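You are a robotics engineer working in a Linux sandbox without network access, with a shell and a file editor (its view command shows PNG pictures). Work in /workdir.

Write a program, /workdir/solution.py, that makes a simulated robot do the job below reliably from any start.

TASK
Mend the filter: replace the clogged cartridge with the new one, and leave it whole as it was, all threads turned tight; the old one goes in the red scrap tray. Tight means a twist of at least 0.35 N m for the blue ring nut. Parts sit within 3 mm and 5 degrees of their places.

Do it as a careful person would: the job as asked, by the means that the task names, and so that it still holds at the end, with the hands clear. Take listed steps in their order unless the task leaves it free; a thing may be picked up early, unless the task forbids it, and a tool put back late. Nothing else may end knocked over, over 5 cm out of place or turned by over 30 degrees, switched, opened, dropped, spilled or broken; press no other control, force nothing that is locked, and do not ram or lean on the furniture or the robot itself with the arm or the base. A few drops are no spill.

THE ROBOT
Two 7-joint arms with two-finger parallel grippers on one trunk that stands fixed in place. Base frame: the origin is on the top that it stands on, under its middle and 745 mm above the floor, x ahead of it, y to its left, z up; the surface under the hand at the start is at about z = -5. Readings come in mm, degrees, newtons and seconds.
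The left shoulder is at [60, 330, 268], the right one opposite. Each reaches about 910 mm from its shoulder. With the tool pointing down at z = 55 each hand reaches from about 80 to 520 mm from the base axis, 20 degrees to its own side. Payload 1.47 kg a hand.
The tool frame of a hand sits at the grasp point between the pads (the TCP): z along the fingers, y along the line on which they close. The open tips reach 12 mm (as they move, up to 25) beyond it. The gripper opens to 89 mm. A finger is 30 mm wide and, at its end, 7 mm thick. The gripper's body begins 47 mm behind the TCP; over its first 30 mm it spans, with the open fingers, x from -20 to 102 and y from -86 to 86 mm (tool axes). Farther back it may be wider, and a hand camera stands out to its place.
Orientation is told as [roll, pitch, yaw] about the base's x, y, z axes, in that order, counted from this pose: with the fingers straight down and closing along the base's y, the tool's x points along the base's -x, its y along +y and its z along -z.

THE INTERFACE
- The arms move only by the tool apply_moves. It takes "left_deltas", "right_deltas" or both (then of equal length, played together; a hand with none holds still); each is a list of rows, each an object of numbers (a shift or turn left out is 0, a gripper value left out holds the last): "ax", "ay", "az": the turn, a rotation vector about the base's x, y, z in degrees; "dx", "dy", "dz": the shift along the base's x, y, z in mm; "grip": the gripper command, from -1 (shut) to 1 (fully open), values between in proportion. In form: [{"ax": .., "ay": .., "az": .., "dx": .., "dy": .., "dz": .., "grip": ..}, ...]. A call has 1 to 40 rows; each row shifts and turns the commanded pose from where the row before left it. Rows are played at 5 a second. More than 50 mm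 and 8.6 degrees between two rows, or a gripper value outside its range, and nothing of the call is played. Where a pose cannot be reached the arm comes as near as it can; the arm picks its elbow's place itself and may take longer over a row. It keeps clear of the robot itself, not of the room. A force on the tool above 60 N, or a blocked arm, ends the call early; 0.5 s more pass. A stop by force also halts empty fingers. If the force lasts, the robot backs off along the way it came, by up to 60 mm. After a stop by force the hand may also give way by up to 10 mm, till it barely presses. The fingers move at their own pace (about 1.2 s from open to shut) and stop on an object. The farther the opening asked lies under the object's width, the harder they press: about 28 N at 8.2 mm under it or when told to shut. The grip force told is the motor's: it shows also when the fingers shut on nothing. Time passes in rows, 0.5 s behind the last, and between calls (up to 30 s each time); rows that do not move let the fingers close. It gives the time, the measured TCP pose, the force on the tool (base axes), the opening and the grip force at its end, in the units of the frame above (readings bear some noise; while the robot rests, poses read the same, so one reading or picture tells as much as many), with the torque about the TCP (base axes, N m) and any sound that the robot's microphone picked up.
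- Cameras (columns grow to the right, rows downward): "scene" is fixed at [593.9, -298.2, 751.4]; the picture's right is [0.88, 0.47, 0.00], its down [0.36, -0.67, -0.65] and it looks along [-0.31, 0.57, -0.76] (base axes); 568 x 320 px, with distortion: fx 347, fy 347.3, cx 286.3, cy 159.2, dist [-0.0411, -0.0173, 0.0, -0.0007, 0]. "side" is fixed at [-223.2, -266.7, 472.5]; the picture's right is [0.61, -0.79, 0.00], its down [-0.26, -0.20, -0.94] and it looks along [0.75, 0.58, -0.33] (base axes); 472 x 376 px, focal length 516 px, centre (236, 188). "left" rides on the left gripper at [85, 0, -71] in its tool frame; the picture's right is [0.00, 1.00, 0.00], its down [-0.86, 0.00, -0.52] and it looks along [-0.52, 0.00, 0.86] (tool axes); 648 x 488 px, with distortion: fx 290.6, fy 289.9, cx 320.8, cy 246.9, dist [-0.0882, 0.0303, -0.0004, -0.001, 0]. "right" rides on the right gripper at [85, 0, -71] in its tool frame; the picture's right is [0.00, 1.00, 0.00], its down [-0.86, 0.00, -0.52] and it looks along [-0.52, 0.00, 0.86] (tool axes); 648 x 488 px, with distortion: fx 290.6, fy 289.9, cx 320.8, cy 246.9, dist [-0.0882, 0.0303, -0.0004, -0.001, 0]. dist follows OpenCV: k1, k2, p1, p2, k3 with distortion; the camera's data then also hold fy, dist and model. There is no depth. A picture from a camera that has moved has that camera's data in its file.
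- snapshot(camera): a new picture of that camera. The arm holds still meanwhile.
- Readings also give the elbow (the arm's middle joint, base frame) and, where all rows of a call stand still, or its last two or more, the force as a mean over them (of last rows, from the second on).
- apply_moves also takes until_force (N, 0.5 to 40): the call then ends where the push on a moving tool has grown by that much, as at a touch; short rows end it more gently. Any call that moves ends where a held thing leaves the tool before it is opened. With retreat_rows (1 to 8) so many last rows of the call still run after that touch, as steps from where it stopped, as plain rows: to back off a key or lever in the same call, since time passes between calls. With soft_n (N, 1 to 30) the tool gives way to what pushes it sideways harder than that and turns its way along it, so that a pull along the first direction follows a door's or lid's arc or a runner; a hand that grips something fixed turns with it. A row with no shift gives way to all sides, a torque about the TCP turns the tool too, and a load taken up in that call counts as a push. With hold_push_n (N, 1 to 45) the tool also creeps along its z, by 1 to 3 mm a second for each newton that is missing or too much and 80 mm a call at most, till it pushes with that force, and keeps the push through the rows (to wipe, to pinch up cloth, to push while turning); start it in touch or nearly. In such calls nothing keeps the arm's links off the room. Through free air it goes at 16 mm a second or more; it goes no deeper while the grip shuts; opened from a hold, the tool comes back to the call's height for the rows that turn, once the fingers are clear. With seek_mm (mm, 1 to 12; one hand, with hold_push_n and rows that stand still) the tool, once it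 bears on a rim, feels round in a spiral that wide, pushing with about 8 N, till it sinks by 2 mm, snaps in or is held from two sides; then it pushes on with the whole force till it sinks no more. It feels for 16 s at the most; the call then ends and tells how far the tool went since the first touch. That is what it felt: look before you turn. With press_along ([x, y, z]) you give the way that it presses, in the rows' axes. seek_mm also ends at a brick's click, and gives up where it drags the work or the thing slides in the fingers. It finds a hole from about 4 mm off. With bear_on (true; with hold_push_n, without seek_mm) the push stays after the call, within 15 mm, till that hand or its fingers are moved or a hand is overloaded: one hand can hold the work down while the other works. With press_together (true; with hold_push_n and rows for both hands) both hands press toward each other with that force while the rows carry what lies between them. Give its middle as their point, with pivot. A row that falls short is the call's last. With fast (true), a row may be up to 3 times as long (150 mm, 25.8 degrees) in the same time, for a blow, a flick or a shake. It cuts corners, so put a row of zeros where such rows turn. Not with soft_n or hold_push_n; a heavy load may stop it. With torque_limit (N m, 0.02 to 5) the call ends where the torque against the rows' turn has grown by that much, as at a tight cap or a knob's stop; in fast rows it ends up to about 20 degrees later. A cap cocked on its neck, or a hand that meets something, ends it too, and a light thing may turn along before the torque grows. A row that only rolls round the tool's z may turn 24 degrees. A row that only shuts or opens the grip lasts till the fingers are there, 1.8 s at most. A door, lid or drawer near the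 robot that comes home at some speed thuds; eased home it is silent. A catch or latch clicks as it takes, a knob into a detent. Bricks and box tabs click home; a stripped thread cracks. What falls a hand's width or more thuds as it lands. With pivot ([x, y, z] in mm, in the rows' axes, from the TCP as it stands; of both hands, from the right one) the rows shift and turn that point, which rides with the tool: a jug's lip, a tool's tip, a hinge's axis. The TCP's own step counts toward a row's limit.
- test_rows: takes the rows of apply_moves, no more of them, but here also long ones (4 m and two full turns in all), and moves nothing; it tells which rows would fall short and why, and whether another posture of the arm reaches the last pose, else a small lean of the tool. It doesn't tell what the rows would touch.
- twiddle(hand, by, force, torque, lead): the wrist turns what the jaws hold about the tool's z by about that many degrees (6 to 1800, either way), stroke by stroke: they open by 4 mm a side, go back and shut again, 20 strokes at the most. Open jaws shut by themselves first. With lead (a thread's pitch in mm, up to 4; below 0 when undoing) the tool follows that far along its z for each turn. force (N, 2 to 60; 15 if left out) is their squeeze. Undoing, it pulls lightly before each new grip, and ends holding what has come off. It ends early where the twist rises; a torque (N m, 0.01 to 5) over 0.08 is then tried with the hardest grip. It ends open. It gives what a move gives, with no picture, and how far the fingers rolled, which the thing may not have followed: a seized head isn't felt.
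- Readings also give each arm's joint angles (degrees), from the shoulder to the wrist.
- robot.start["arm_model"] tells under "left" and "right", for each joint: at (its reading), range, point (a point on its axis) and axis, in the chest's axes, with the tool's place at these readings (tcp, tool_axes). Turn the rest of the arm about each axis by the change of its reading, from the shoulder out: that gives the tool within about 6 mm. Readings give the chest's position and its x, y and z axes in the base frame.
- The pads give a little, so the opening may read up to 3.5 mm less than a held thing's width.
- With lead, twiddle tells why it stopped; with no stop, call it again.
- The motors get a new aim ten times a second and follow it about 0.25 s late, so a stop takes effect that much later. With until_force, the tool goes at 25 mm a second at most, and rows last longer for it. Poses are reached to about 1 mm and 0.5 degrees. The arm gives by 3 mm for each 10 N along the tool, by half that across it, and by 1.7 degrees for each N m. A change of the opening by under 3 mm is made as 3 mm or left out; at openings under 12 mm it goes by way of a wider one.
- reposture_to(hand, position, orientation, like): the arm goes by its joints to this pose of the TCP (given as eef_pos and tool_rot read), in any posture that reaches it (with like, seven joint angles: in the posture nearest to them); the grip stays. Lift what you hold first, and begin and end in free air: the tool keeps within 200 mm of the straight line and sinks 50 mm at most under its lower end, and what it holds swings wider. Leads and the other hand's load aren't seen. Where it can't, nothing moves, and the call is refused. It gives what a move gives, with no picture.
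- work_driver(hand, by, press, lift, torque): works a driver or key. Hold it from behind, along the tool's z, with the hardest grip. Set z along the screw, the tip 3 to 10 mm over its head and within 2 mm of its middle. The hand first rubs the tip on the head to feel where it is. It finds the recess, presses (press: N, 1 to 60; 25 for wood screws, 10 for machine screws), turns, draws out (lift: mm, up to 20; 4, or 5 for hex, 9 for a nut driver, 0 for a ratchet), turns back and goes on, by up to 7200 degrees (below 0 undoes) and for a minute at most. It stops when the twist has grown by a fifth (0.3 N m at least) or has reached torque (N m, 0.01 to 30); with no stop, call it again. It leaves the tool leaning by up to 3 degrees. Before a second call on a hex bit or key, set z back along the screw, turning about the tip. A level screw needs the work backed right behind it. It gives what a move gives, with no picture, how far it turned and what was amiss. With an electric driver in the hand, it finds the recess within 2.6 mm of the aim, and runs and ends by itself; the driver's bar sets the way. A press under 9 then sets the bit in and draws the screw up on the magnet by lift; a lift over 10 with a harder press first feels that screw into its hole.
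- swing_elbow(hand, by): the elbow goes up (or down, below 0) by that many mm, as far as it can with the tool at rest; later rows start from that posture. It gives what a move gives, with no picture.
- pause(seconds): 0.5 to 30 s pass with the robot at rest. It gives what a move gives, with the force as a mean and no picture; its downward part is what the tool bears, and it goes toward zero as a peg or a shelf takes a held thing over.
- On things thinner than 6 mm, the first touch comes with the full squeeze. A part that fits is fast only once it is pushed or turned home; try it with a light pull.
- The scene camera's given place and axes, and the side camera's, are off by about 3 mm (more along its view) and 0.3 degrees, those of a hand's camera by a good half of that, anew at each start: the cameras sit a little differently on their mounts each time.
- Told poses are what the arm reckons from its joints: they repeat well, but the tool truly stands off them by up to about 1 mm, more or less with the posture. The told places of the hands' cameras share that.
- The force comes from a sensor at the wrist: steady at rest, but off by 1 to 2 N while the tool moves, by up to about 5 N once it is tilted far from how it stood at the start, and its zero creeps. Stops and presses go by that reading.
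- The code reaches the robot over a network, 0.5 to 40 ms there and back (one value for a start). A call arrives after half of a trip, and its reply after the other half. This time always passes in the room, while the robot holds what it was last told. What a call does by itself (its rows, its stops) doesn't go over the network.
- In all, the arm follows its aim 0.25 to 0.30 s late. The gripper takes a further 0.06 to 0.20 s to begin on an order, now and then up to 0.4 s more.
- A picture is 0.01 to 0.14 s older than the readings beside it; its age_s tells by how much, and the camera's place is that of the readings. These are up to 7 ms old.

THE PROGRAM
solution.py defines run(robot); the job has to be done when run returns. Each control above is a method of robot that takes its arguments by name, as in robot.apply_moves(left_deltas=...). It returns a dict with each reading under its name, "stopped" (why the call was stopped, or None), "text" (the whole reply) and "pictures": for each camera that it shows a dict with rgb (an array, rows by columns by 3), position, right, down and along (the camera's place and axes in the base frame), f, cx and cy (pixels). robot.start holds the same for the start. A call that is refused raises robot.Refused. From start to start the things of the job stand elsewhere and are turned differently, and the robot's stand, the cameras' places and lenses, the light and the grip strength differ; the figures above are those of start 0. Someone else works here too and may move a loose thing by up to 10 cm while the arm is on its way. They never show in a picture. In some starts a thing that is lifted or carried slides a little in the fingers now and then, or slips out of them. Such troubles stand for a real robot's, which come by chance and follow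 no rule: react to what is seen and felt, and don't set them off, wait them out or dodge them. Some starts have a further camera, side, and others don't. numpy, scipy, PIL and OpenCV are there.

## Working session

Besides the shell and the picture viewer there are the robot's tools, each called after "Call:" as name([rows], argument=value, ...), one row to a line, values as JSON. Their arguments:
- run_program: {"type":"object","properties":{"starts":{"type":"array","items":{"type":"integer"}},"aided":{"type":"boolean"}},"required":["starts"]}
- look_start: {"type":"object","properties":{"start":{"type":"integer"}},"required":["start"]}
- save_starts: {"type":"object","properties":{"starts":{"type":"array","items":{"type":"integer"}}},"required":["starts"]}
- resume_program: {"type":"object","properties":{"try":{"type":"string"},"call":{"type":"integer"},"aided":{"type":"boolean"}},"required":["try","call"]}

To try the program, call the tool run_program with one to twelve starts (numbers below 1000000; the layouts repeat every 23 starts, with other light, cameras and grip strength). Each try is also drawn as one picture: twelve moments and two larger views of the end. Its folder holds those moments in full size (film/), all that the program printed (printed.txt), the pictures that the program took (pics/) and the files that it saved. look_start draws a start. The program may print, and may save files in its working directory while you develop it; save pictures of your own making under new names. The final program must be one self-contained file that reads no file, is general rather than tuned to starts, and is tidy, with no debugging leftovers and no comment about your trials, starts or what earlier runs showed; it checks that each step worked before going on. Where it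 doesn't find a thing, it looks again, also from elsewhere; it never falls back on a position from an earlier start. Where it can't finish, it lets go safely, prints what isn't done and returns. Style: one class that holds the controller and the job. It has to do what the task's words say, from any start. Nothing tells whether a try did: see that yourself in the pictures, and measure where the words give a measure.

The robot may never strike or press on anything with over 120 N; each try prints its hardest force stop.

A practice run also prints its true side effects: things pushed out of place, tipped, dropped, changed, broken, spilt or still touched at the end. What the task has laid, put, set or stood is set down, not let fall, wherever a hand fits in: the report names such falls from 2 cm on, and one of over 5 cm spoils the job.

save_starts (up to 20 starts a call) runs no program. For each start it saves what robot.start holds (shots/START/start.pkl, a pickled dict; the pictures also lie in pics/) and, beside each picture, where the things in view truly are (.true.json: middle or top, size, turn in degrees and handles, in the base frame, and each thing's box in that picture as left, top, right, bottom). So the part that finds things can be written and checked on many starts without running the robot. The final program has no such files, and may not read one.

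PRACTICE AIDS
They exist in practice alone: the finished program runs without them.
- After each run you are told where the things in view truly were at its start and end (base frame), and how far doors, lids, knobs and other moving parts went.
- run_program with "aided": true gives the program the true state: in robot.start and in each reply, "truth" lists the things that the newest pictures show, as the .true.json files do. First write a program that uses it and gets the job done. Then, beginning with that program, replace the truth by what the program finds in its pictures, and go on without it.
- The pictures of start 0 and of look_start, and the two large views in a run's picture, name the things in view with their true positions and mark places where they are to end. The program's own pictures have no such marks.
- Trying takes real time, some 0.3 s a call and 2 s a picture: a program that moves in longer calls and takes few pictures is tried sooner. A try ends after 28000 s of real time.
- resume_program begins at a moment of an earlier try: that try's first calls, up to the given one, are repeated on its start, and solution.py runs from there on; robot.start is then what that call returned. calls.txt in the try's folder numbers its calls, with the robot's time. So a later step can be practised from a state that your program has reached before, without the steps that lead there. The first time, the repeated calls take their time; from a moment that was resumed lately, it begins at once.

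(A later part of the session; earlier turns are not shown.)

View /workdir/m_side.png

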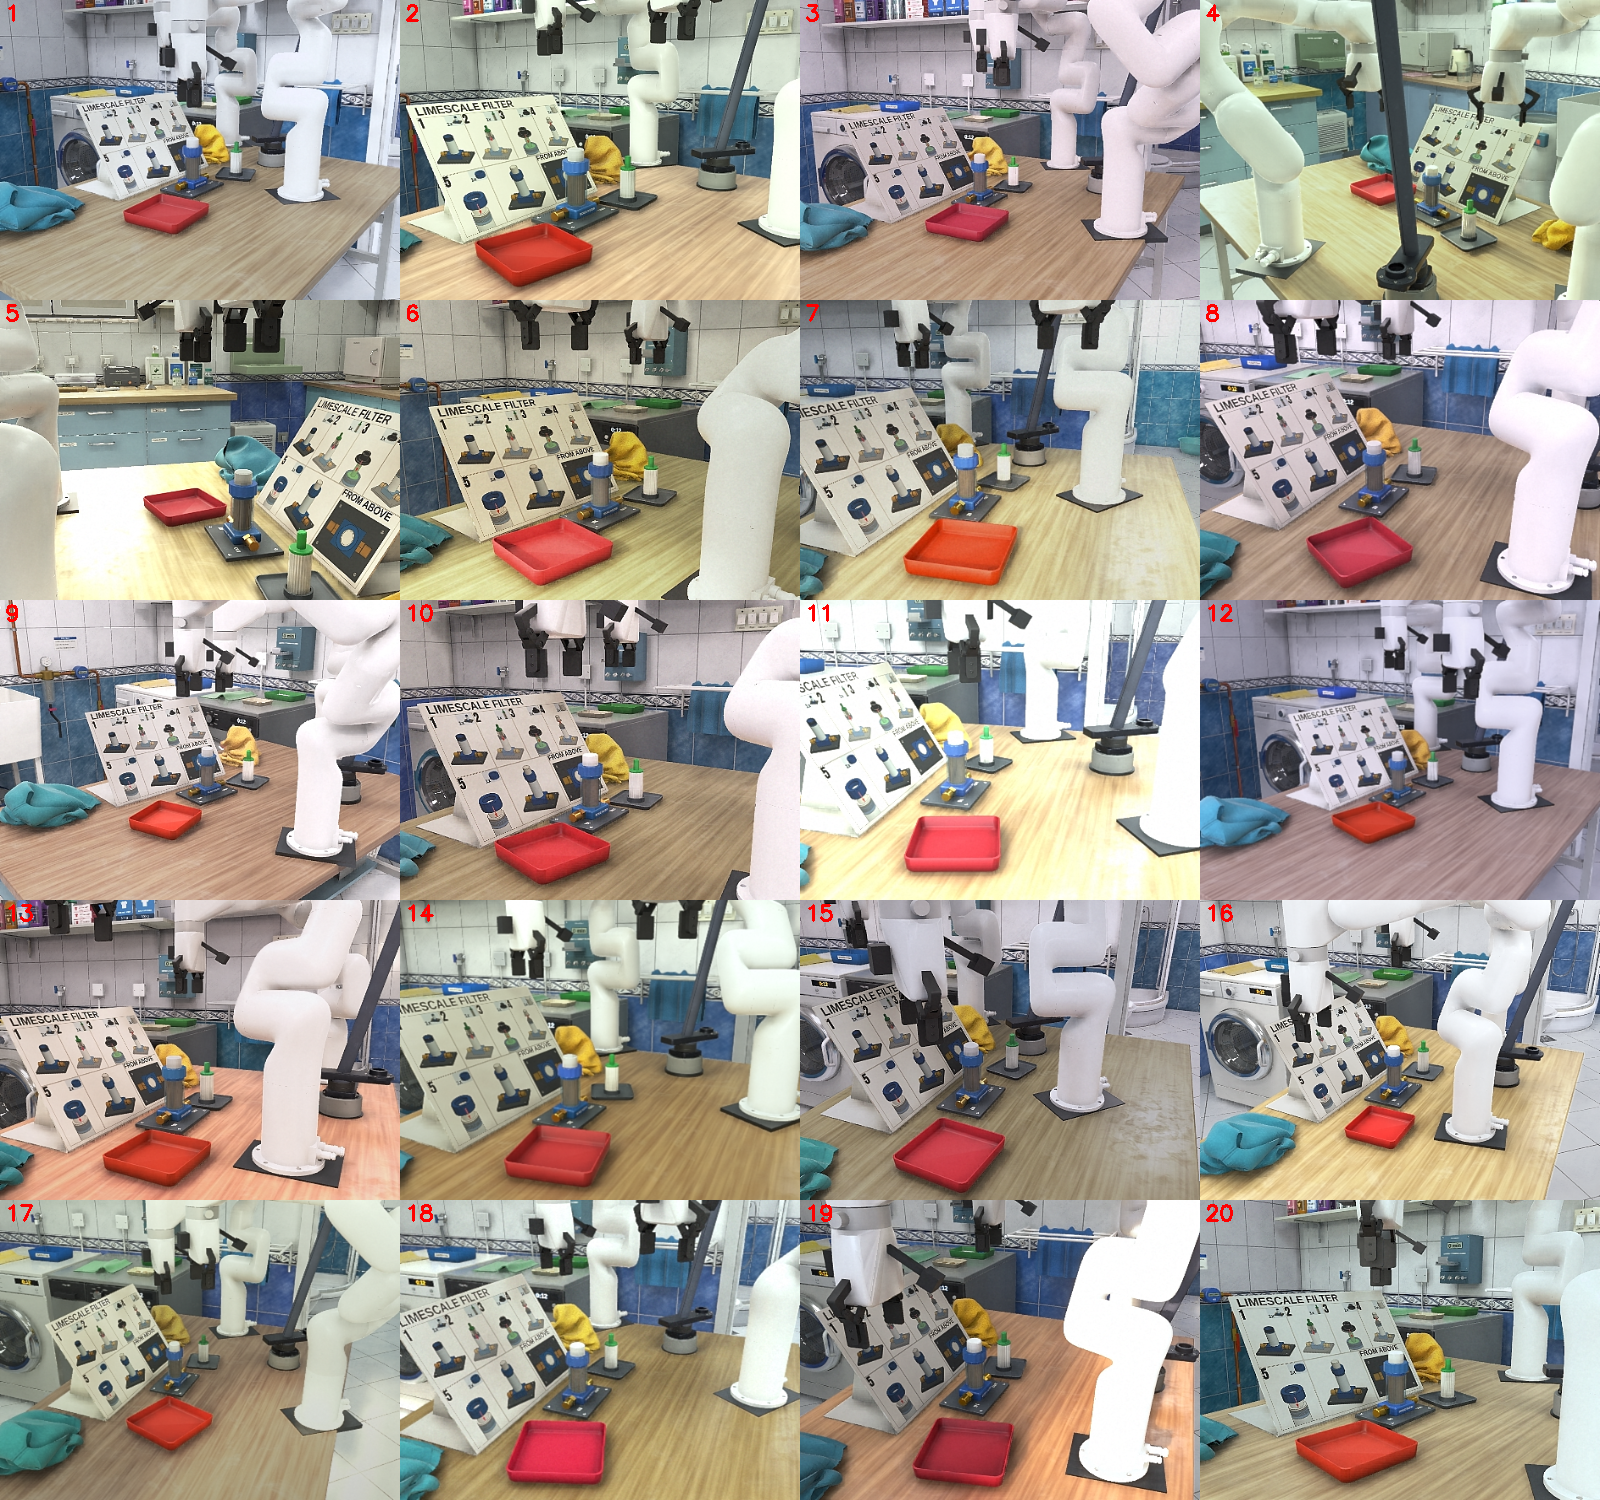

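View /workdir/m_scene.png

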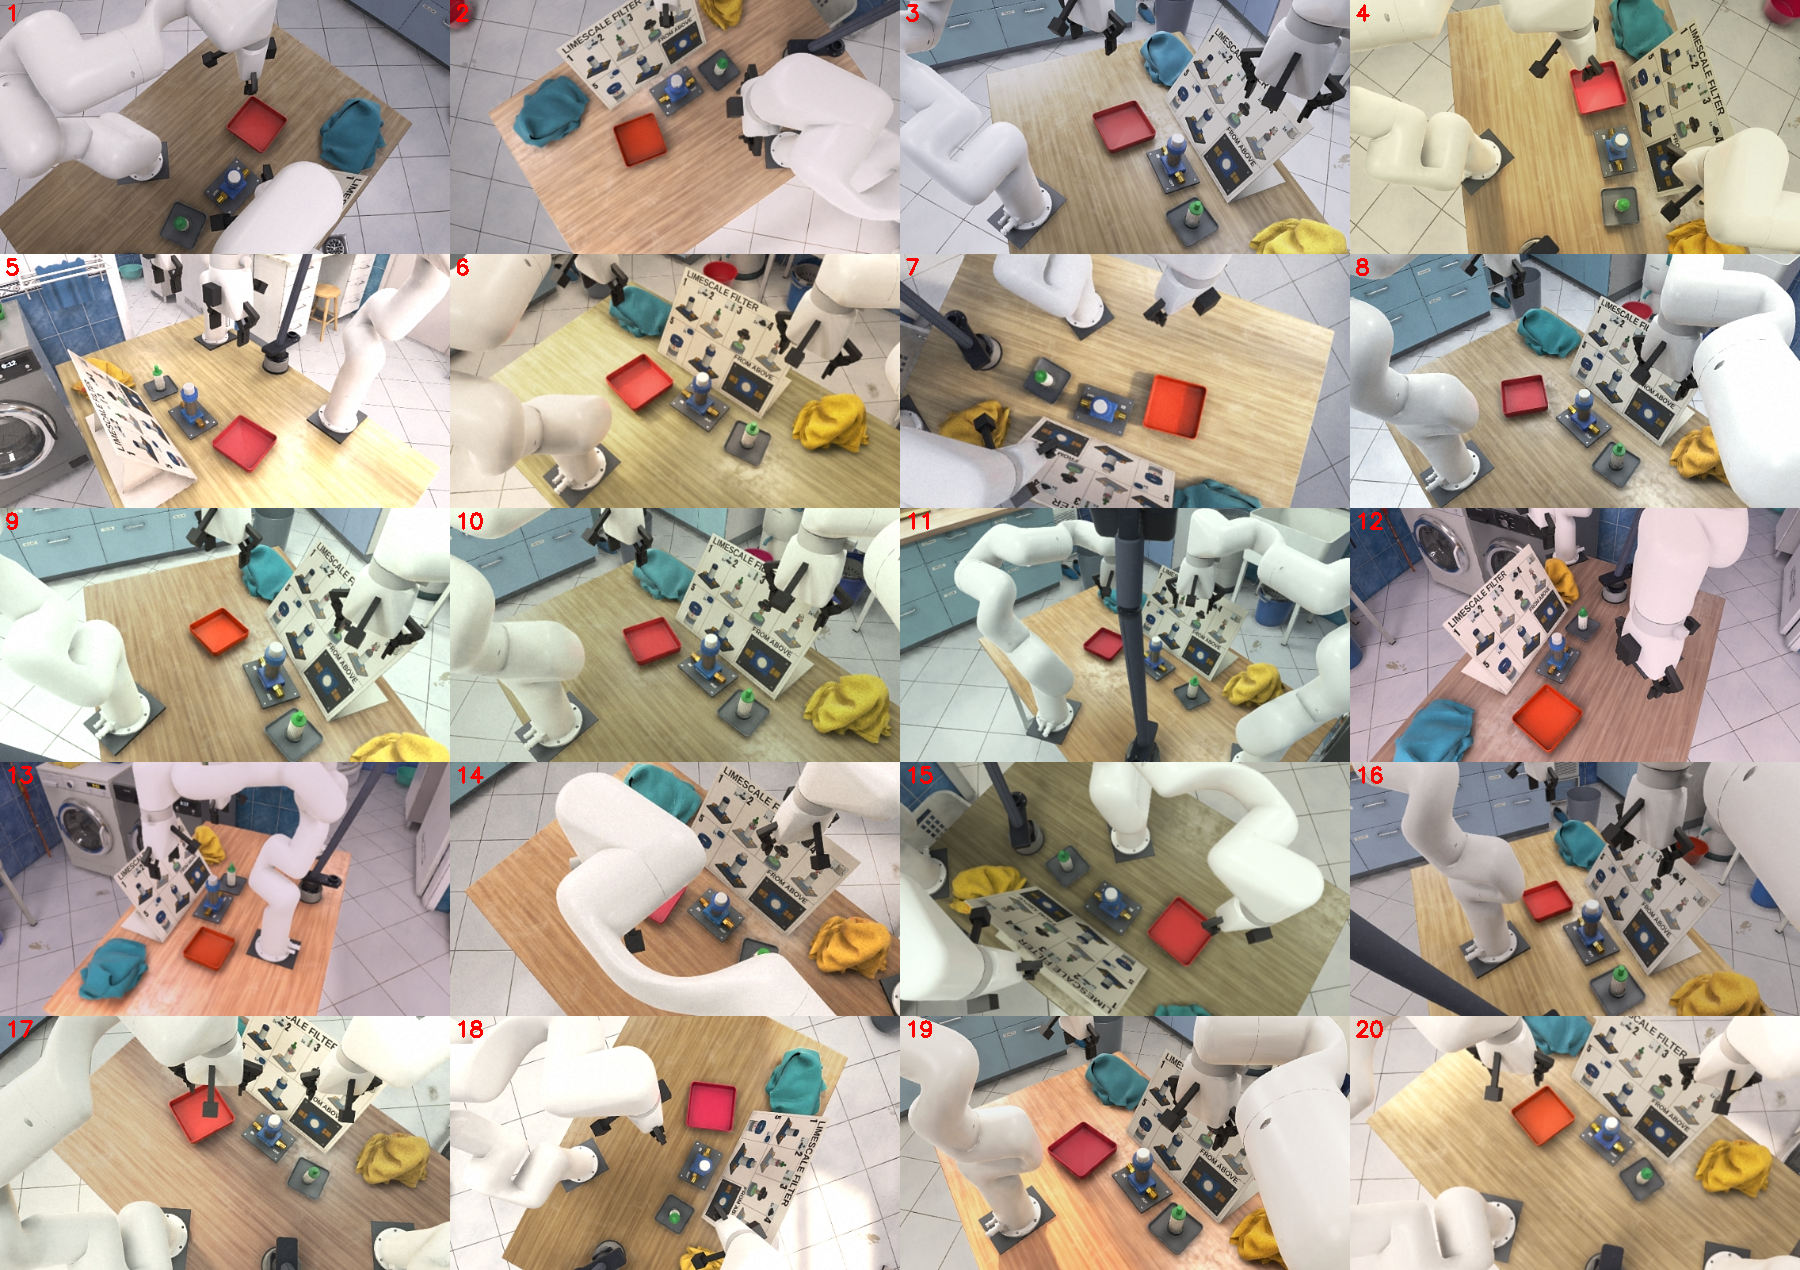

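```bash
mkdir -p /workdir/dev && cd /workdir && cat > dev/base.py <<'E'
import numpy as np, cv2, pickle
from scipy.spatial.transform import Rotation as Rot
R0=np.diag([-1.,1,-1])
def rot(rpy): return Rot.from_euler('xyz',rpy,degrees=True)
class B:
    def __init__(s,robot):
        s.r=robot; s.last=robot.start; s.truth={}
        s.note(robot.start)
        s.cmd={h:(np.array(s.last[h+'_eef_pos']),rot(s.last[h+'_tool_rot'])) for h in ('left','right')}
    def note(s,r):
        s.last=r
        t=r.get('truth')
        if t:
            if isinstance(t,dict): t=t.get('things',[])
            for x in t: s.truth[x['name']]=x
        return r
    def show(s,tag,h='left'):
        r=s.last
        print(tag,'t',r['time'],r[h+'_eef_pos'],r[h+'_tool_rot'],'F',r[h+'_wrist_force'],'T',r[h+'_torque'],'gap',r[h+'_finger_gap'],r[h+'_grasp_force'],'j7',r[h+'_joint angles'][6],'stop',r['stopped'])
    def parts(s):
        for n,t in s.truth.items():
            if 'leaflet' in n or 'shirt' in n or 'scrap' in n or 'shorts' in n: continue
            print('     ',n,t.get('centre'),t.get('size'),t.get('yaw'),t.get('tilt'),t.get('foot_top_z'))
    def pos(s,h='left'): return np.array(s.last[h+'_eef_pos'])
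    def go(s,p=None,rpy=None,h='left',grip=None,step=30,astep=8,hold=0,**kw):
        p0=s.pos(h); r0=rot(s.last[h+'_tool_rot'])
        p=p0 if p is None else np.array(p,float)
        r1=r0 if rpy is None else rot(rpy)
        rv=(r1*r0.inv()).as_rotvec(degrees=True); d=p-p0
        n=int(max(1,np.ceil(np.linalg.norm(d)/step),np.ceil(np.linalg.norm(rv)/astep)))
        rows=[dict(dx=d[0]/n,dy=d[1]/n,dz=d[2]/n,ax=rv[0]/n,ay=rv[1]/n,az=rv[2]/n) for _ in range(n)]
        if grip is not None: rows[0]['grip']=grip
        rows+=[{} for _ in range(hold)]
        while rows:
            r=s.note(s.r.apply_moves(**{h+'_deltas':rows[:40]},**kw)); rows=rows[40:]
            if r['stopped']: break
        return r
    def rows(s,rows,h='left',**kw): return s.note(s.r.apply_moves(**{h+'_deltas':rows},**kw))
    def grip(s,gap,h='left'):
        return s.rows([dict(grip=float(np.clip(gap/89*2-1,-1,1)))],h)
    def snap(s,c='left'): return s.note(s.r.snapshot(camera=c))
E
cat > dev/e1.py <<'E'
def run(robot):
    b=B(robot)
    print(type(robot.start.get('truth')), str(robot.start.get('truth'))[:300])
    print([m for m in dir(robot) if not m.startswith('_')])
    N=np.array(b.truth['blue ring nut']['centre']); yaw=b.truth['blue ring nut']['yaw']+90
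    r=b.go([330,-300,380],h='right'); print(r['text'], list(r['pictures']))
    u=np.array([np.cos(np.radians(yaw)),np.sin(np.radians(yaw)),0])
    b.go(N+[0,0,200],[0,0,yaw]); b.show('above'); r=b.snap(); print(r['text'])
    b.go(N+[0,0,120]+u*40,[0,-25,yaw]); b.show('leaflet'); b.snap()
    b.go(N+[0,0,80],[0,0,yaw]); b.show('above'); b.snap()
    b.go(N+[0,0,40],[0,0,yaw]); b.show('above'); b.snap()
    b.go(N+[0,0,3],[0,0,yaw],step=10); b.show('at'); b.snap()
    b.grip(0); b.show('grip'); b.snap()
    for i in range(6):
        r=b.rows([dict(az=3)]*2); b.show('turn')
    print(r['text'])
    b.snap(); b.parts()
    for i in range(6):
        r=b.rows([dict(az=10,dz=0.05)]*3); b.show('turn')
    b.snap(); b.parts()
    b.grip(89)
    b.go(None,[0,0,yaw])
    r=b.note(robot.twiddle(hand='left',by=-360,force=20,lead=-3)); print(r['text'])
    b.snap(); b.parts()
E
cat dev/base.py dev/e1.py > solution.py
```

```text
(no output)
```

Call:
run_program(starts=[0], aided=true)

```text
start 0: the program crashed; ended at 4 s after 3 calls; force stops 0; side effects: none; picture: runs/003_start0/film.png
truly, at the start (base frame, mm): new cartridge middle [411.0, -5.0, 54.0], turned -106.0 degrees; white filter dome middle [436.0, 144.0, 133.0], turned -105.0 degrees; blue ring nut middle [436.0, 144.0, 114.0], turned -105.0 degrees; clogged cartridge middle [436.0, 144.0, 84.0], turned -105.0 degrees; filter scrap top [429.0, 340.0, -1.0], turned -98.0 degrees; spares tray middle [411.0, -5.0, 3.0], turned -106.0 degrees; limescale filter leaflet middle [617.0, 66.0, 127.0], turned -103.0 degrees; limescale filter middle [436.0, 144.0, 54.0], turned -105.0 degrees; red scrap tray middle [429.0, 340.0, 10.0], turned -98.0 degrees; yellow t-shirt middle [537.0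, -233.0, 30.0], its own corners (two of the hem, then the upper outer ends) [[461.0, -209.0, -4.0], [539.0, -210.0, -4.0], [529.0, -333.0, -4.0], [497.0, -148.0, -2.0]], the middle of its top edge [613.0, -308.0, -4.0], 17% lying open
truly, at the end (base frame, mm): new cartridge middle [411.0, -5.0, 54.0], turned -106.0 degrees; white filter dome middle [436.0, 144.0, 133.0], turned -105.0 degrees; blue ring nut middle [436.0, 144.0, 114.0], turned -105.0 degrees; clogged cartridge middle [436.0, 144.0, 84.0], turned -105.0 degrees; filter scrap top [429.0, 340.0, -1.0], turned -98.0 degrees; limescale filter middle [436.0, 144.0, 54.0], turned -105.0 degrees; limescale filter leaflet middle [617.0, 66.0, 127.0], turned -103.0 degrees; spares tray middle [411.0, -5.0, 3.0], turned -106.0 degrees; red scrap tray middle [429.0, 340.0, 10.0], turned -98.0 degrees; yellow t-shirt middle [537.0, -233.0, 30.0], its own corners (two of the hem, then the upper outer ends) [[461.0, -209.0, -4.0], [539.0, -210.0, -4.0], [529.0, -333.0, -4.0], [497.0, -148.0, -2.0]], the middle of its top edge [613.0, -308.0, -4.0], 17% lying open
<class 'list'> [{'name': 'new cartridge', 'centre': [411.0, -5.0, 54.0], 'size': [35.0, 35.0, 110.0], 'yaw': -106.0, 'tilt': 0, 'foot_top_z': [-1.0, 109.0]}, {'name': 'white filter dome', 'centre': [436.0, 144.0, 133.0], 'size': [44.0, 44.0, 32.0], 'yaw': -105.0, 'tilt': 0, 'foot_top_z': [117.0, 149.0]}, {'name': 
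['Refused', 'start']
time: 2.6
left_eef_pos: [359.0, 293.5, 349.5]
left_tool_rot: [0.0, -0.2, 0.0]
left_wrist_force: [0.3, -0.1, -0.1]
left_torque: [0.01, 0.04, 0.0]
left_finger_gap: 88.7
left_grasp_force: 0.0
left_joint angles: [63.9, -47.0, -35.3, 126.2, -25.2, 94.4, -143.9]
left_elbow: [6.1, 510.2, 499.2]
right_eef_pos: [329.3, -300.6, 379.7]
right_tool_rot: [0.3, -0.1, 0.0]
right_wrist_force: [0.1, 0.3, 0.0]
right_torque: [-0.04, 0.01, 0.0]
right_finger_gap: 88.7
right_grasp_force: 0.0
right_joint angles: [28.8, -40.6, -13.9, 125.3, -8.7, 94.2, -162.5]
right_elbow: [-67.0, -414.1, 524.1]
right joints allow a turn about the tool's z of: [360.0, -100.0]
chest position: [-0.0, -0.0, 268.0]
chest axes: [[1.0, 0.0, 0.0], [0.0, 1.0, 0.0], [0.0, 0.0, 1.0]] []
above t 4.3 [436.3, 144.1, 314.6] [0.2, 0.0, -15.1] F [-0.3, -0.1, 0.2] T [0.02, -0.07, 0.0] gap 88.7 0.0 j7 -156.5 stop None
taken
Traceback (most recent call last):
  File "solution.py", line 50, in run
    b.go(N+[0,0,120]+u*40,[0,-25,yaw]); b.show('leaflet'); b.snap()
    ~~~~^^^^^^^^^^^^^^^^^^^^^^^^^^^^^^
  File "solution.py", line 26, in go
    p0=s.pos(h); r0=rot(s.last[h+'_tool_rot'])
  File "solution.py", line 24, in pos
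    def pos(s,h='left'): return np.array(s.last[h+'_eef_pos'])
                                         ~~~~~~^^^^^^^^^^^^^^
KeyError: 'left_eef_pos'
```

```bash
cd /workdir && python3 - <<'E'
s=open('dev/base.py').read()
s=s.replace("        s.last=r\n","        if 'left_eef_pos' in r: s.last=r\n")
open('dev/base.py','w').write(s)
s=open('dev/e1.py').read()
s=s.replace("yaw=b.truth['blue ring nut']['yaw']+90","yaw=0")
open('dev/e1.py','w').write(s)
E
cat dev/base.py dev/e1.py > solution.py
```

```text
(no output)
```

Call:
run_program(starts=[0], aided=true)

```text
start 0: the program ran to its end; ended at 64 s after 31 calls; force stops 0; side effects: none; picture: runs/004_start0/film.png
truly, at the start (base frame, mm): new cartridge middle [411.0, -5.0, 54.0], turned -106.0 degrees; white filter dome middle [436.0, 144.0, 133.0], turned -105.0 degrees; blue ring nut middle [436.0, 144.0, 114.0], turned -105.0 degrees; clogged cartridge middle [436.0, 144.0, 84.0], turned -105.0 degrees; filter scrap top [429.0, 340.0, -1.0], turned -98.0 degrees; spares tray middle [411.0, -5.0, 3.0], turned -106.0 degrees; limescale filter leaflet middle [617.0, 66.0, 127.0], turned -103.0 degrees; limescale filter middle [436.0, 144.0, 54.0], turned -105.0 degrees; red scrap tray middle [429.0, 340.0, 10.0], turned -98.0 degrees; yellow t-shirt middle [537.0, -233.0, 30.0], its own corners (two of the hem, then the upper outer ends) [[461.0, -209.0, -4.0], [539.0, -210.0, -4.0], [529.0, -333.0, -4.0], [497.0, -148.0, -2.0]], the middle of its top edge [613.0, -308.0, -4.0], 17% lying open
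truly, at the end (base frame, mm): new cartridge middle [411.0, -5.0, 54.0], turned -106.0 degrees; white filter dome middle [436.0, 144.0, 133.0], turned -105.0 degrees; blue ring nut middle [436.0, 144.0, 118.0], turned 108.0 degrees; clogged cartridge middle [436.0, 144.0, 84.0], turned -105.0 degrees; filter scrap top [429.0, 340.0, -1.0], turned -98.0 degrees; limescale filter middle [436.0, 144.0, 54.0], turned -105.0 degrees; limescale filter leaflet middle [617.0, 66.0, 127.0], turned -103.0 degrees; spares tray middle [411.0, -5.0, 3.0], turned -106.0 degrees; red scrap tray middle [429.0, 340.0, 10.0], turned -98.0 degrees; yellow t-shirt middle [537.0, -233.0, 30.0], its own corners (two of the hem, then the upper outer ends) [[461.0, -209.0, -4.0], [539.0, -210.0, -4.0], [529.0, -333.0, -4.0], [497.0, -148.0, -2.0]], the middle of its top edge [613.0, -308.0, -4.0], 17% lying open
5, -0.04] gap 51.9 27.4 j7 -87.7 stop None
turn t 19.5 [436.4, 144.6, 117.6] [0.0, -0.2, 96.0] F [-4.2, 4.8, 2.4] T [-0.19, -0.2, -0.03] gap 51.9 27.0 j7 -57.7 stop None
turn t 20.6 [436.3, 144.6, 117.7] [0.0, -0.2, 126.0] F [-3.3, 5.2, 2.0] T [-0.12, -0.07, -0.04] gap 51.9 26.9 j7 -27.7 stop None
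turn t 21.8 [436.3, 144.5, 118.1] [0.0, -0.2, 155.7] F [-1.6, 3.4, 0.6] T [0.01, 0.01, -0.01] gap 51.9 27.7 j7 1.9 stop None
turn t 22.9 [436.3, 144.4, 118.3] [0.1, -0.2, -174.0] F [-0.6, 2.8, -2.7] T [-0.01, -0.02, -0.03] gap 51.9 27.4 j7 31.9 stop None
turn t 24.1 [436.3, 144.3, 118.5] [0.0, -0.3, -143.9] F [-2.5, 4.0, -1.4] T [-0.25, -0.25, -0.04] gap 51.9 27.3 j7 62.0 stop None
      new cartridge [411.0, -5.0, 54.0] [35.0, 35.0, 110.0] -106.0 0 [-1.0, 109.0]
      white filter dome [436.0, 144.0, 133.0] [44.0, 44.0, 32.0] -105.0 0 [117.0, 149.0]
      blue ring nut [436.0, 144.0, 116.0] [54.0, 54.0, 21.0] 111.0 0 [105.0, 126.0]
      clogged cartridge [436.0, 144.0, 84.0] [35.0, 35.0, 110.0] -105.0 0 [29.0, 139.0]
      spares tray [411.0, -5.0, 3.0] [110.0, 110.0, 16.0] -106.0 0 [-5.0, 11.0]
      limescale filter [436.0, 144.0, 54.0] [150.0, 110.0, 118.0] -105.0 0 [-5.0, 113.0]
time: 64.1
left_eef_pos: [436.5, 145.0, 122.5]
left_tool_rot: [-0.1, -0.4, -0.5]
left_wrist_force: [-0.2, -0.1, -0.3]
left_mean force: [-0.17, -0.14, -0.53]
left_torque: [0.01, -0.04, 0.0]
left_finger_gap: 66.4
left_grasp_force: 0.0
left_joint angles: [111.4, 58.4, -96.7, 131.6, 61.8, 73.7, 161.4]
left_elbow: [18.9, 81.9, 427.2]
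right_eef_pos: [329.9, -300.1, 380.0]
right_tool_rot: [0.2, 0.0, 0.0]
right_wrist_force: [0.0, -0.1, 0.2]
right_mean force: [0.07, -0.06, 0.2]
right_torque: [0.01, 0.01, 0.0]
right_finger_gap: 88.7
right_grasp_force: 0.0
right_joint angles: [28.9, -40.4, -13.8, 125.2, -8.7, 94.3, -162.4]
right_elbow: [-65.9, -414.1, 524.1]
chest position: [-0.0, -0.0, 268.0]
chest axes: [[1.0, 0.0, 0.0], [0.0, 1.0, 0.0], [0.0, 0.0, 1.0]]
fingers rolled: -360.0
strokes: 3
      new cartridge [411.0, -5.0, 54.0] [35.0, 35.0, 110.0] -106.0 0 [-1.0, 109.0]
      white filter dome [436.0, 144.0, 133.0] [44.0, 44.0, 32.0] -105.0 0 [117.0, 149.0]
      blue ring nut [436.0, 144.0, 118.0] [54.0, 54.0, 21.0] 108.0 0 [107.0, 128.0]
      clogged cartridge [436.0, 144.0, 84.0] [35.0, 35.0, 110.0] -105.0 0 [29.0, 139.0]
      spares tray [411.0, -5.0, 3.0] [110.0, 110.0, 16.0] -106.0 0 [-5.0, 11.0]
      limescale filter [436.0, 144.0, 54.0] [150.0, 110.0, 118.0] -105.0 0 [-5.0, 113.0]
```

```bash
cd /workdir && cut -c1-260 runs/004_start0/printed.txt | grep -v '^left_\|^right_\|^chest' | head -60; ls runs/004_start0 runs/004_start0/pics; cat runs/004_start0/calls.txt | cut -c1-160 | tail -8
```

```text
<class 'list'> [{'name': 'new cartridge', 'centre': [411.0, -5.0, 54.0], 'size': [35.0, 35.0, 110.0], 'yaw': -106.0, 'tilt': 0, 'foot_top_z': [-1.0, 109.0]}, {'name': 'white filter dome', 'centre': [436.0, 144.0, 133.0], 'size': [44.0, 44.0, 32.0], 'yaw': -105
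['Refused', 'start']
time: 2.6
right joints allow a turn about the tool's z of: [360.0, -100.0]
above t 4.3 [436.0, 144.3, 313.7] [0.1, -0.1, 0.0] F [-0.4, -0.2, 0.0] T [0.04, -0.07, 0.0] gap 88.7 0.0 j7 -143.1 stop None
taken
leaflet t 5.7 [475.7, 143.5, 234.8] [0.0, -24.7, -0.2] F [-0.5, 0.5, 0.6] T [-0.05, -0.02, -0.01] gap 88.7 0.0 j7 -124.5 stop None
above t 7.0 [436.5, 144.4, 193.7] [-0.2, -0.1, 0.3] F [0.2, 0.2, 0.0] T [-0.03, 0.04, 0.0] gap 88.7 0.0 j7 -145.0 stop None
above t 8.0 [435.3, 143.9, 153.9] [0.3, 0.2, -0.1] F [0.0, 0.1, -0.1] T [0.0, 0.01, 0.0] gap 88.7 0.0 j7 -148.6 stop None
at t 9.4 [436.7, 144.0, 117.6] [0.0, 0.0, -0.2] F [0.5, -0.2, 0.1] T [0.03, 0.07, 0.0] gap 88.7 0.0 j7 -154.0 stop None
grip t 11.4 [436.5, 144.5, 117.1] [0.2, -0.4, -0.2] F [-0.3, 0.2, 0.0] T [0.01, -0.03, 0.0] gap 51.9 27.2 j7 -153.3 stop None
turn t 12.4 [436.5, 144.5, 117.1] [0.1, -0.3, 5.4] F [-1.0, 2.3, 0.9] T [0.04, 0.05, -0.35] gap 51.9 27.2 j7 -148.0 stop None
turn t 13.3 [436.5, 144.5, 117.2] [0.1, -0.2, 11.5] F [-1.3, 2.9, 0.2] T [0.07, 0.0, -0.28] gap 51.9 27.1 j7 -142.0 stop None
turn t 14.4 [436.5, 144.5, 117.2] [0.1, -0.2, 17.8] F [-1.8, 4.3, 1.4] T [0.08, 0.1, -0.15] gap 51.9 27.4 j7 -135.7 stop None
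turn t 15.3 [436.5, 144.5, 117.2] [0.1, -0.2, 23.7] F [-2.3, 2.4, 1.4] T [0.04, 0.04, -0.11] gap 51.9 27.3 j7 -129.8 stop None
turn t 16.3 [436.5, 144.6, 117.2] [0.0, -0.1, 30.0] F [-4.4, 2.7, 3.2] T [-0.02, 0.05, -0.01] gap 51.9 27.7 j7 -123.7 stop None
turn t 17.2 [436.6, 144.6, 117.2] [0.0, -0.1, 35.8] F [-2.1, 2.4, -0.4] T [0.05, 0.0, -0.03] gap 51.9 27.5 j7 -118.0 stop None
time: 17.2
left joints allow a turn about the tool's z of: [50.0, -290.0]
      new cartridge [411.0, -5.0, 54.0] [35.0, 35.0, 110.0] -106.0 0 [-1.0, 109.0]
      white filter dome [436.0, 144.0, 133.0] [44.0, 44.0, 32.0] -105.0 0 [117.0, 149.0]
      blue ring nut [436.0, 144.0, 115.0] [54.0, 54.0, 21.0] -69.0 0 [104.0, 125.0]
      clogged cartridge [436.0, 144.0, 84.0] [35.0, 35.0, 110.0] -105.0 0 [29.0, 139.0]
      spares tray [411.0, -5.0, 3.0] [110.0, 110.0, 16.0] -106.0 0 [-5.0, 11.0]
      limescale filter [436.0, 144.0, 54.0] [150.0, 110.0, 118.0] -105.0 0 [-5.0, 113.0]
turn t 18.4 [436.5, 144.6, 117.4] [0.0, -0.2, 65.9] F [-3.5, 3.8, 2.4] T [-0.04, -0.05, -0.04] gap 51.9 27.4 j7 -87.7 stop None
turn t 19.5 [436.4, 144.6, 117.6] [0.0, -0.2, 96.0] F [-4.2, 4.8, 2.4] T [-0.19, -0.2, -0.03] gap 51.9 27.0 j7 -57.7 stop None
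turn t 20.6 [436.3, 144.6, 117.7] [0.0, -0.2, 126.0] F [-3.3, 5.2, 2.0] T [-0.12, -0.07, -0.04] gap 51.9 26.9 j7 -27.7 stop None
turn t 21.8 [436.3, 144.5, 118.1] [0.0, -0.2, 155.7] F [-1.6, 3.4, 0.6] T [0.01, 0.01, -0.01] gap 51.9 27.7 j7 1.9 stop None
turn t 22.9 [436.3, 144.4, 118.3] [0.1, -0.2, -174.0] F [-0.6, 2.8, -2.7] T [-0.01, -0.02, -0.03] gap 51.9 27.4 j7 31.9 stop None
turn t 24.1 [436.3, 144.3, 118.5] [0.0, -0.3, -143.9] F [-2.5, 4.0, -1.4] T [-0.25, -0.25, -0.04] gap 51.9 27.3 j7 62.0 stop None
      new cartridge [411.0, -5.0, 54.0] [35.0, 35.0, 110.0] -106.0 0 [-1.0, 109.0]
      white filter dome [436.0, 144.0, 133.0] [44.0, 44.0, 32.0] -105.0 0 [117.0, 149.0]
      blue ring nut [436.0, 144.0, 116.0] [54.0, 54.0, 21.0] 111.0 0 [105.0, 126.0]
      clogged cartridge [436.0, 144.0, 84.0] [35.0, 35.0, 110.0] -105.0 0 [29.0, 139.0]
      spares tray [411.0, -5.0, 3.0] [110.0, 110.0, 16.0] -106.0 0 [-5.0, 11.0]
      limescale filter [436.0, 144.0, 54.0] [150.0, 110.0, 118.0] -105.0 0 [-5.0, 113.0]
time: 64.1
fingers rolled: -360.0
strokes: 3
      new cartridge [411.0, -5.0, 54.0] [35.0, 35.0, 110.0] -106.0 0 [-1.0, 109.0]
      white filter dome [436.0, 144.0, 133.0] [44.0, 44.0, 32.0] -105.0 0 [117.0, 149.0]
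      blue ring nut [436.0, 144.0, 118.0] [54.0, 54.0, 21.0] 108.0 0 [107.0, 128.0]
      clogged cartridge [436.0, 144.0, 84.0] [35.0, 35.0, 110.0] -105.0 0 [29.0, 139.0]
      spares tray [411.0, -5.0, 3.0] [110.0, 110.0, 16.0] -106.0 0 [-5.0, 11.0]
      limescale filter [436.0, 144.0, 54.0] [150.0, 110.0, 118.0] -105.0 0 [-5.0, 113.0]
runs/004_start0:
calls.txt
film
film.png
pics
printed.txt
solution.py

runs/004_start0/pics:
000_left.json
000_left.png
000_right.json
000_right.png
000_scene.json
000_scene.png
000_side.json
000_side.png
003_left.json
003_left.png
006_left.json
006_left.png
008_left.json
008_left.png
010_left.json
010_left.png
012_left.json
012_left.png
015_left.json
015_left.png
023_left.json
023_left.png
031_left.json
031_left.png
037_left.json
037_left.png
24 21.8 s apply_moves
25 22.9 s apply_moves
26 24.1 s apply_moves
27 24.1 s snapshot
28 25.9 s apply_moves
29 31.4 s apply_moves
30 64.1 s twiddle
31 64.1 s snapshot
```

View /workdir/runs/004_start0/film.png

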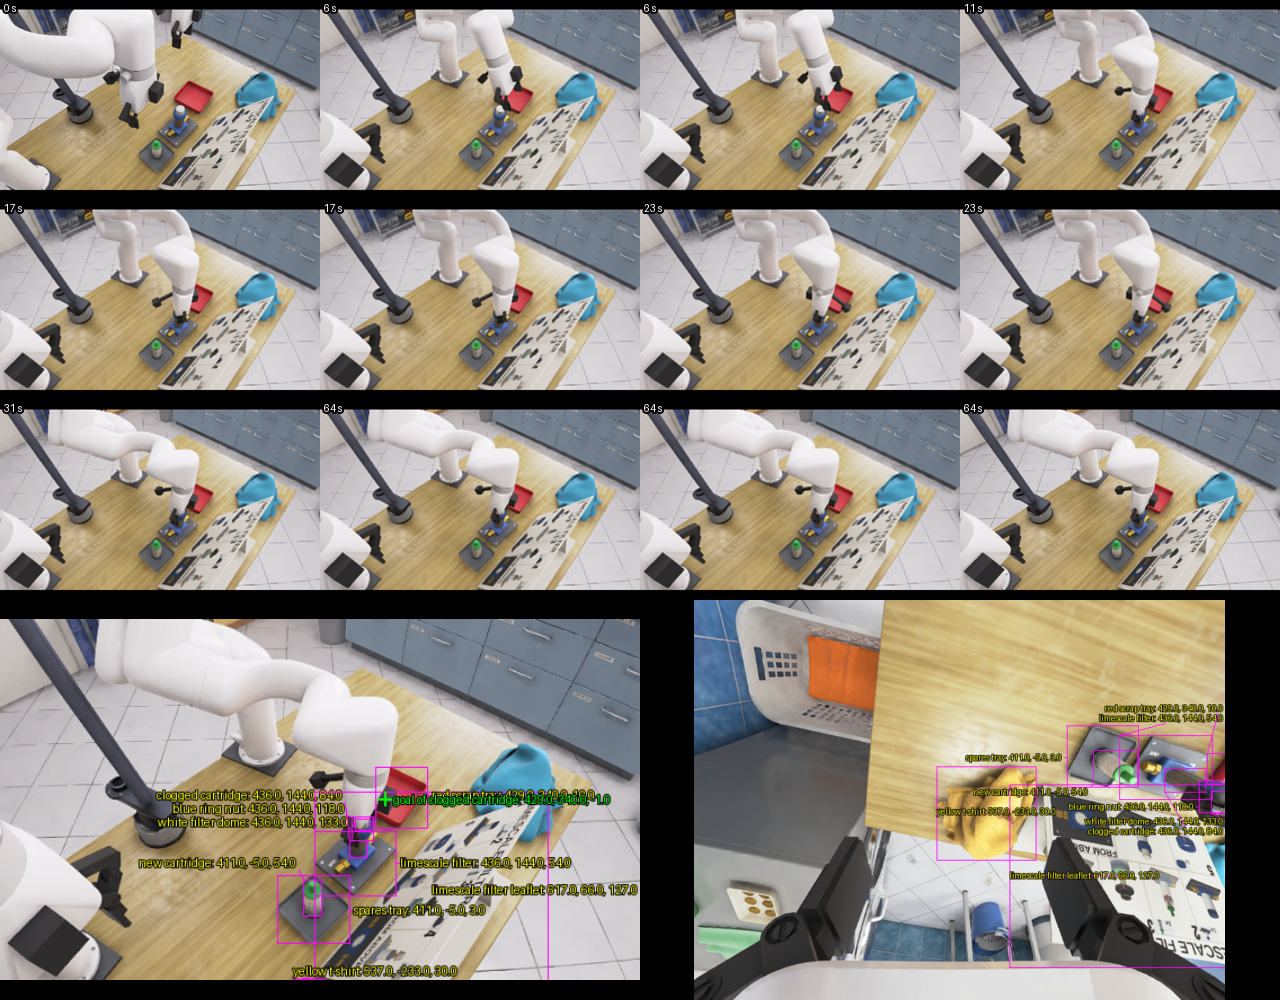

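```bash
cd /workdir && cat > dev/mont.py <<'E'
import sys, cv2, numpy as np
# usage: mont.py out cols scale x0,y0,x1,y1 files...
out,cols,sc,crop=sys.argv[1],int(sys.argv[2]),float(sys.argv[3]),sys.argv[4]
ims=[]
for f in sys.argv[5:]:
    im=cv2.imread(f)
    if crop!='-':
        x0,y0,x1,y1=map(int,crop.split(',')); im=im[y0:y1,x0:x1]
    im=cv2.resize(im,None,fx=sc,fy=sc,interpolation=cv2.INTER_CUBIC if sc>1 else cv2.INTER_AREA)
    lab='/'.join(f.split('/')[1:2]+f.split('/')[-1:]).replace('.png','')
    cv2.putText(im,lab,(3,14),0,0.45,(0,0,0),3); cv2.putText(im,lab,(3,14),0,0.45,(0,255,255),1)
    ims.append(im)
H=max(i.shape[0] for i in ims); W=max(i.shape[1] for i in ims)
ims=[cv2.copyMakeBorder(i,0,H-i.shape[0],0,W-i.shape[1],0) for i in ims]
while len(ims)%cols: ims.append(ims[0]*0)
cv2.imwrite(out,np.vstack([np.hstack(ims[i:i+cols]) for i in range(0,len(ims),cols)]))
E
P=runs/004_start0/pics; python3 dev/mont.py v.png 3 1 - $P/003_left.png $P/006_left.png $P/008_left.png $P/010_left.png $P/012_left.png $P/015_left.png
```

```text
(no output)
```

View /workdir/v.png

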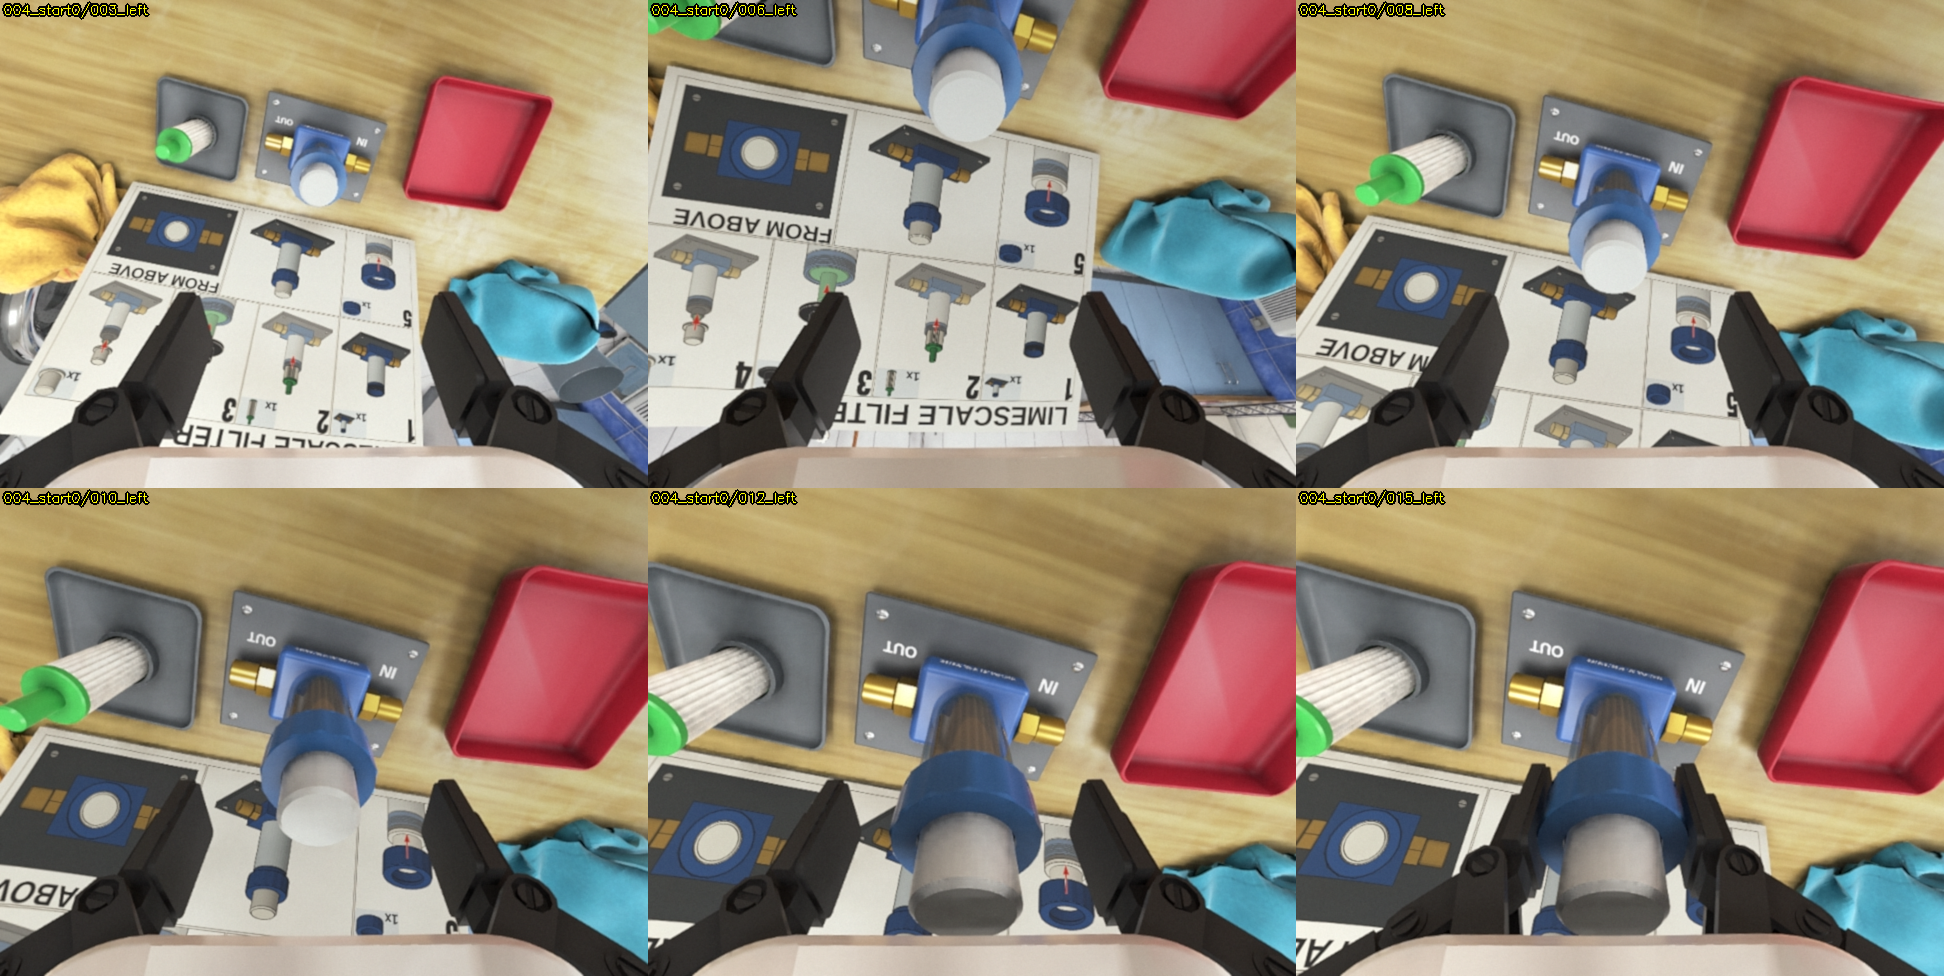

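```bash
cd /workdir && cat > dev/base.py <<'E'
import numpy as np, cv2, pickle, time
from scipy.spatial.transform import Rotation as Rot
def rot(rpy): return Rot.from_euler('xyz',rpy,degrees=True)
class B:
    def __init__(s,robot):
        s.r=robot; s.last=robot.start; s.truth={}
        s.note(robot.start)
        s.yaw={h:s.last[h+'_tool_rot'][2] for h in ('left','right')}
        s.cmd={}
        for h in s.yaw: s.sync(h)
    def sync(s,h='left'):
        rpy=list(s.last[h+'_tool_rot']); y=s.yaw[h]
        rpy[2]=y+(rpy[2]-y+180)%360-180
        s.cmd[h]=np.array(list(s.last[h+'_eef_pos'])+rpy); s.yaw[h]=rpy[2]
    def note(s,r):
        if 'left_eef_pos' in r: s.last=r
        t=r.get('truth')
        if t:
            for x in t: s.truth[x['name']]=x
        return r
    def show(s,tag,h='left'):
        r=s.last
        print(tag,'t',r['time'],r[h+'_eef_pos'],r[h+'_tool_rot'],'F',r.get(h+'_mean force',r[h+'_wrist_force']),'T',r[h+'_torque'],'gap',r[h+'_finger_gap'],r[h+'_grasp_force'],'j7',r[h+'_joint angles'][6],r['stopped'] or '', 'cmd',np.round(s.cmd[h],1).tolist(), s.extra())
    def extra(s):
        return [l for l in s.last['text'].split('\n') if not l.startswith(('left_','right_','chest','time')) and 'joints allow' not in l] or ''
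    def parts(s,*keys):
        for n,t in s.truth.items():
            if 'leaflet' in n or 'shirt' in n or 'scrap' in n or 'shorts' in n: continue
            if keys and not any(k in n for k in keys): continue
            print('     ',n,t.get('centre'),t.get('size'),t.get('yaw'),t.get('tilt'),t.get('foot_top_z'))
    def pos(s,h='left'): return np.array(s.last[h+'_eef_pos'])
    def go(s,p=None,yaw=None,h='left',grip=None,step=30,astep=15,hold=0,rp=(0,0),dz=0,**kw):
        c0=s.cmd[h]; c1=c0.copy()
        if p is not None: c1[:3]=p
        c1[2]+=dz
        c1[3:5]=rp
        if yaw is not None: c1[5]=yaw
        d=c1-c0
        if np.abs(d[:5]).max()>1e-6 and np.linalg.norm(d[:3])>3 or np.abs(d[3:5]).max()>1e-6: astep=min(astep,8)
        n=int(max(1,np.ceil(np.linalg.norm(d[:3])/step),np.ceil(np.linalg.norm(d[3:])/astep)))
        rows=[]
        for i in range(n):
            rv=(rot((c0+d*(i+1)/n)[3:])*rot((c0+d*i/n)[3:]).inv()).as_rotvec(degrees=True)
            rows.append(dict(dx=d[0]/n,dy=d[1]/n,dz=d[2]/n,ax=rv[0],ay=rv[1],az=rv[2]))
        if grip is not None: rows[0]['grip']=float(np.clip(grip/89*2-1,-1,1))
        rows+=[{} for _ in range(hold)]
        s.cmd[h]=c1; k=0
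        while rows:
            r=s.note(s.r.apply_moves(**{h+'_deltas':rows[:40]},**kw)); rows=rows[40:]
            if r['stopped']: break
        s.yaw[h]=c1[5] if not r['stopped'] else (c0[5]+c1[5])/2
        if r['stopped'] or 'hold_push_n' in kw or 'soft_n' in kw: s.sync(h)
        return r
    def rows(s,rows,h='left',**kw): return s.note(s.r.apply_moves(**{h+'_deltas':rows},**kw))
    def grip(s,gap,h='left'):
        return s.rows([dict(grip=float(np.clip(gap/89*2-1,-1,1)))],h)
    def snap(s,c='left'): return s.note(s.r.snapshot(camera=c))
E
cat > dev/e2.py <<'E'
def run(robot):
    t0=time.time()
    b=B(robot)
    N=np.array(b.truth['blue ring nut']['centre'])
    b.go([330,-300,380],h='right')
    b.go(N+[0,0,100],0); b.show('above')
    b.go(N+[0,0,5],0,step=15,hold=2); b.show('at')
    for k in range(7):
        b.grip(0); b.show('grip')
        for i in range(4):
            b.go(None,b.cmd['left'][5]+60,dz=60/360*2.5,hold=2); b.show('turn')
        z=b.cmd['left'][:3].copy()
        r=b.go(dz=5,step=1,until_force=6); b.show('pull'); b.snap(); b.parts('nut')
        if not r['stopped']: break
        b.go(z); b.show('back')
        b.grip(68)
        b.go(None,0,astep=22)
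    b.go(dz=45,step=10); b.show('lifted'); b.snap(); b.parts()
    print(time.time()-t0)
E
cat dev/base.py dev/e2.py > solution.py
```

```text
(no output)
```

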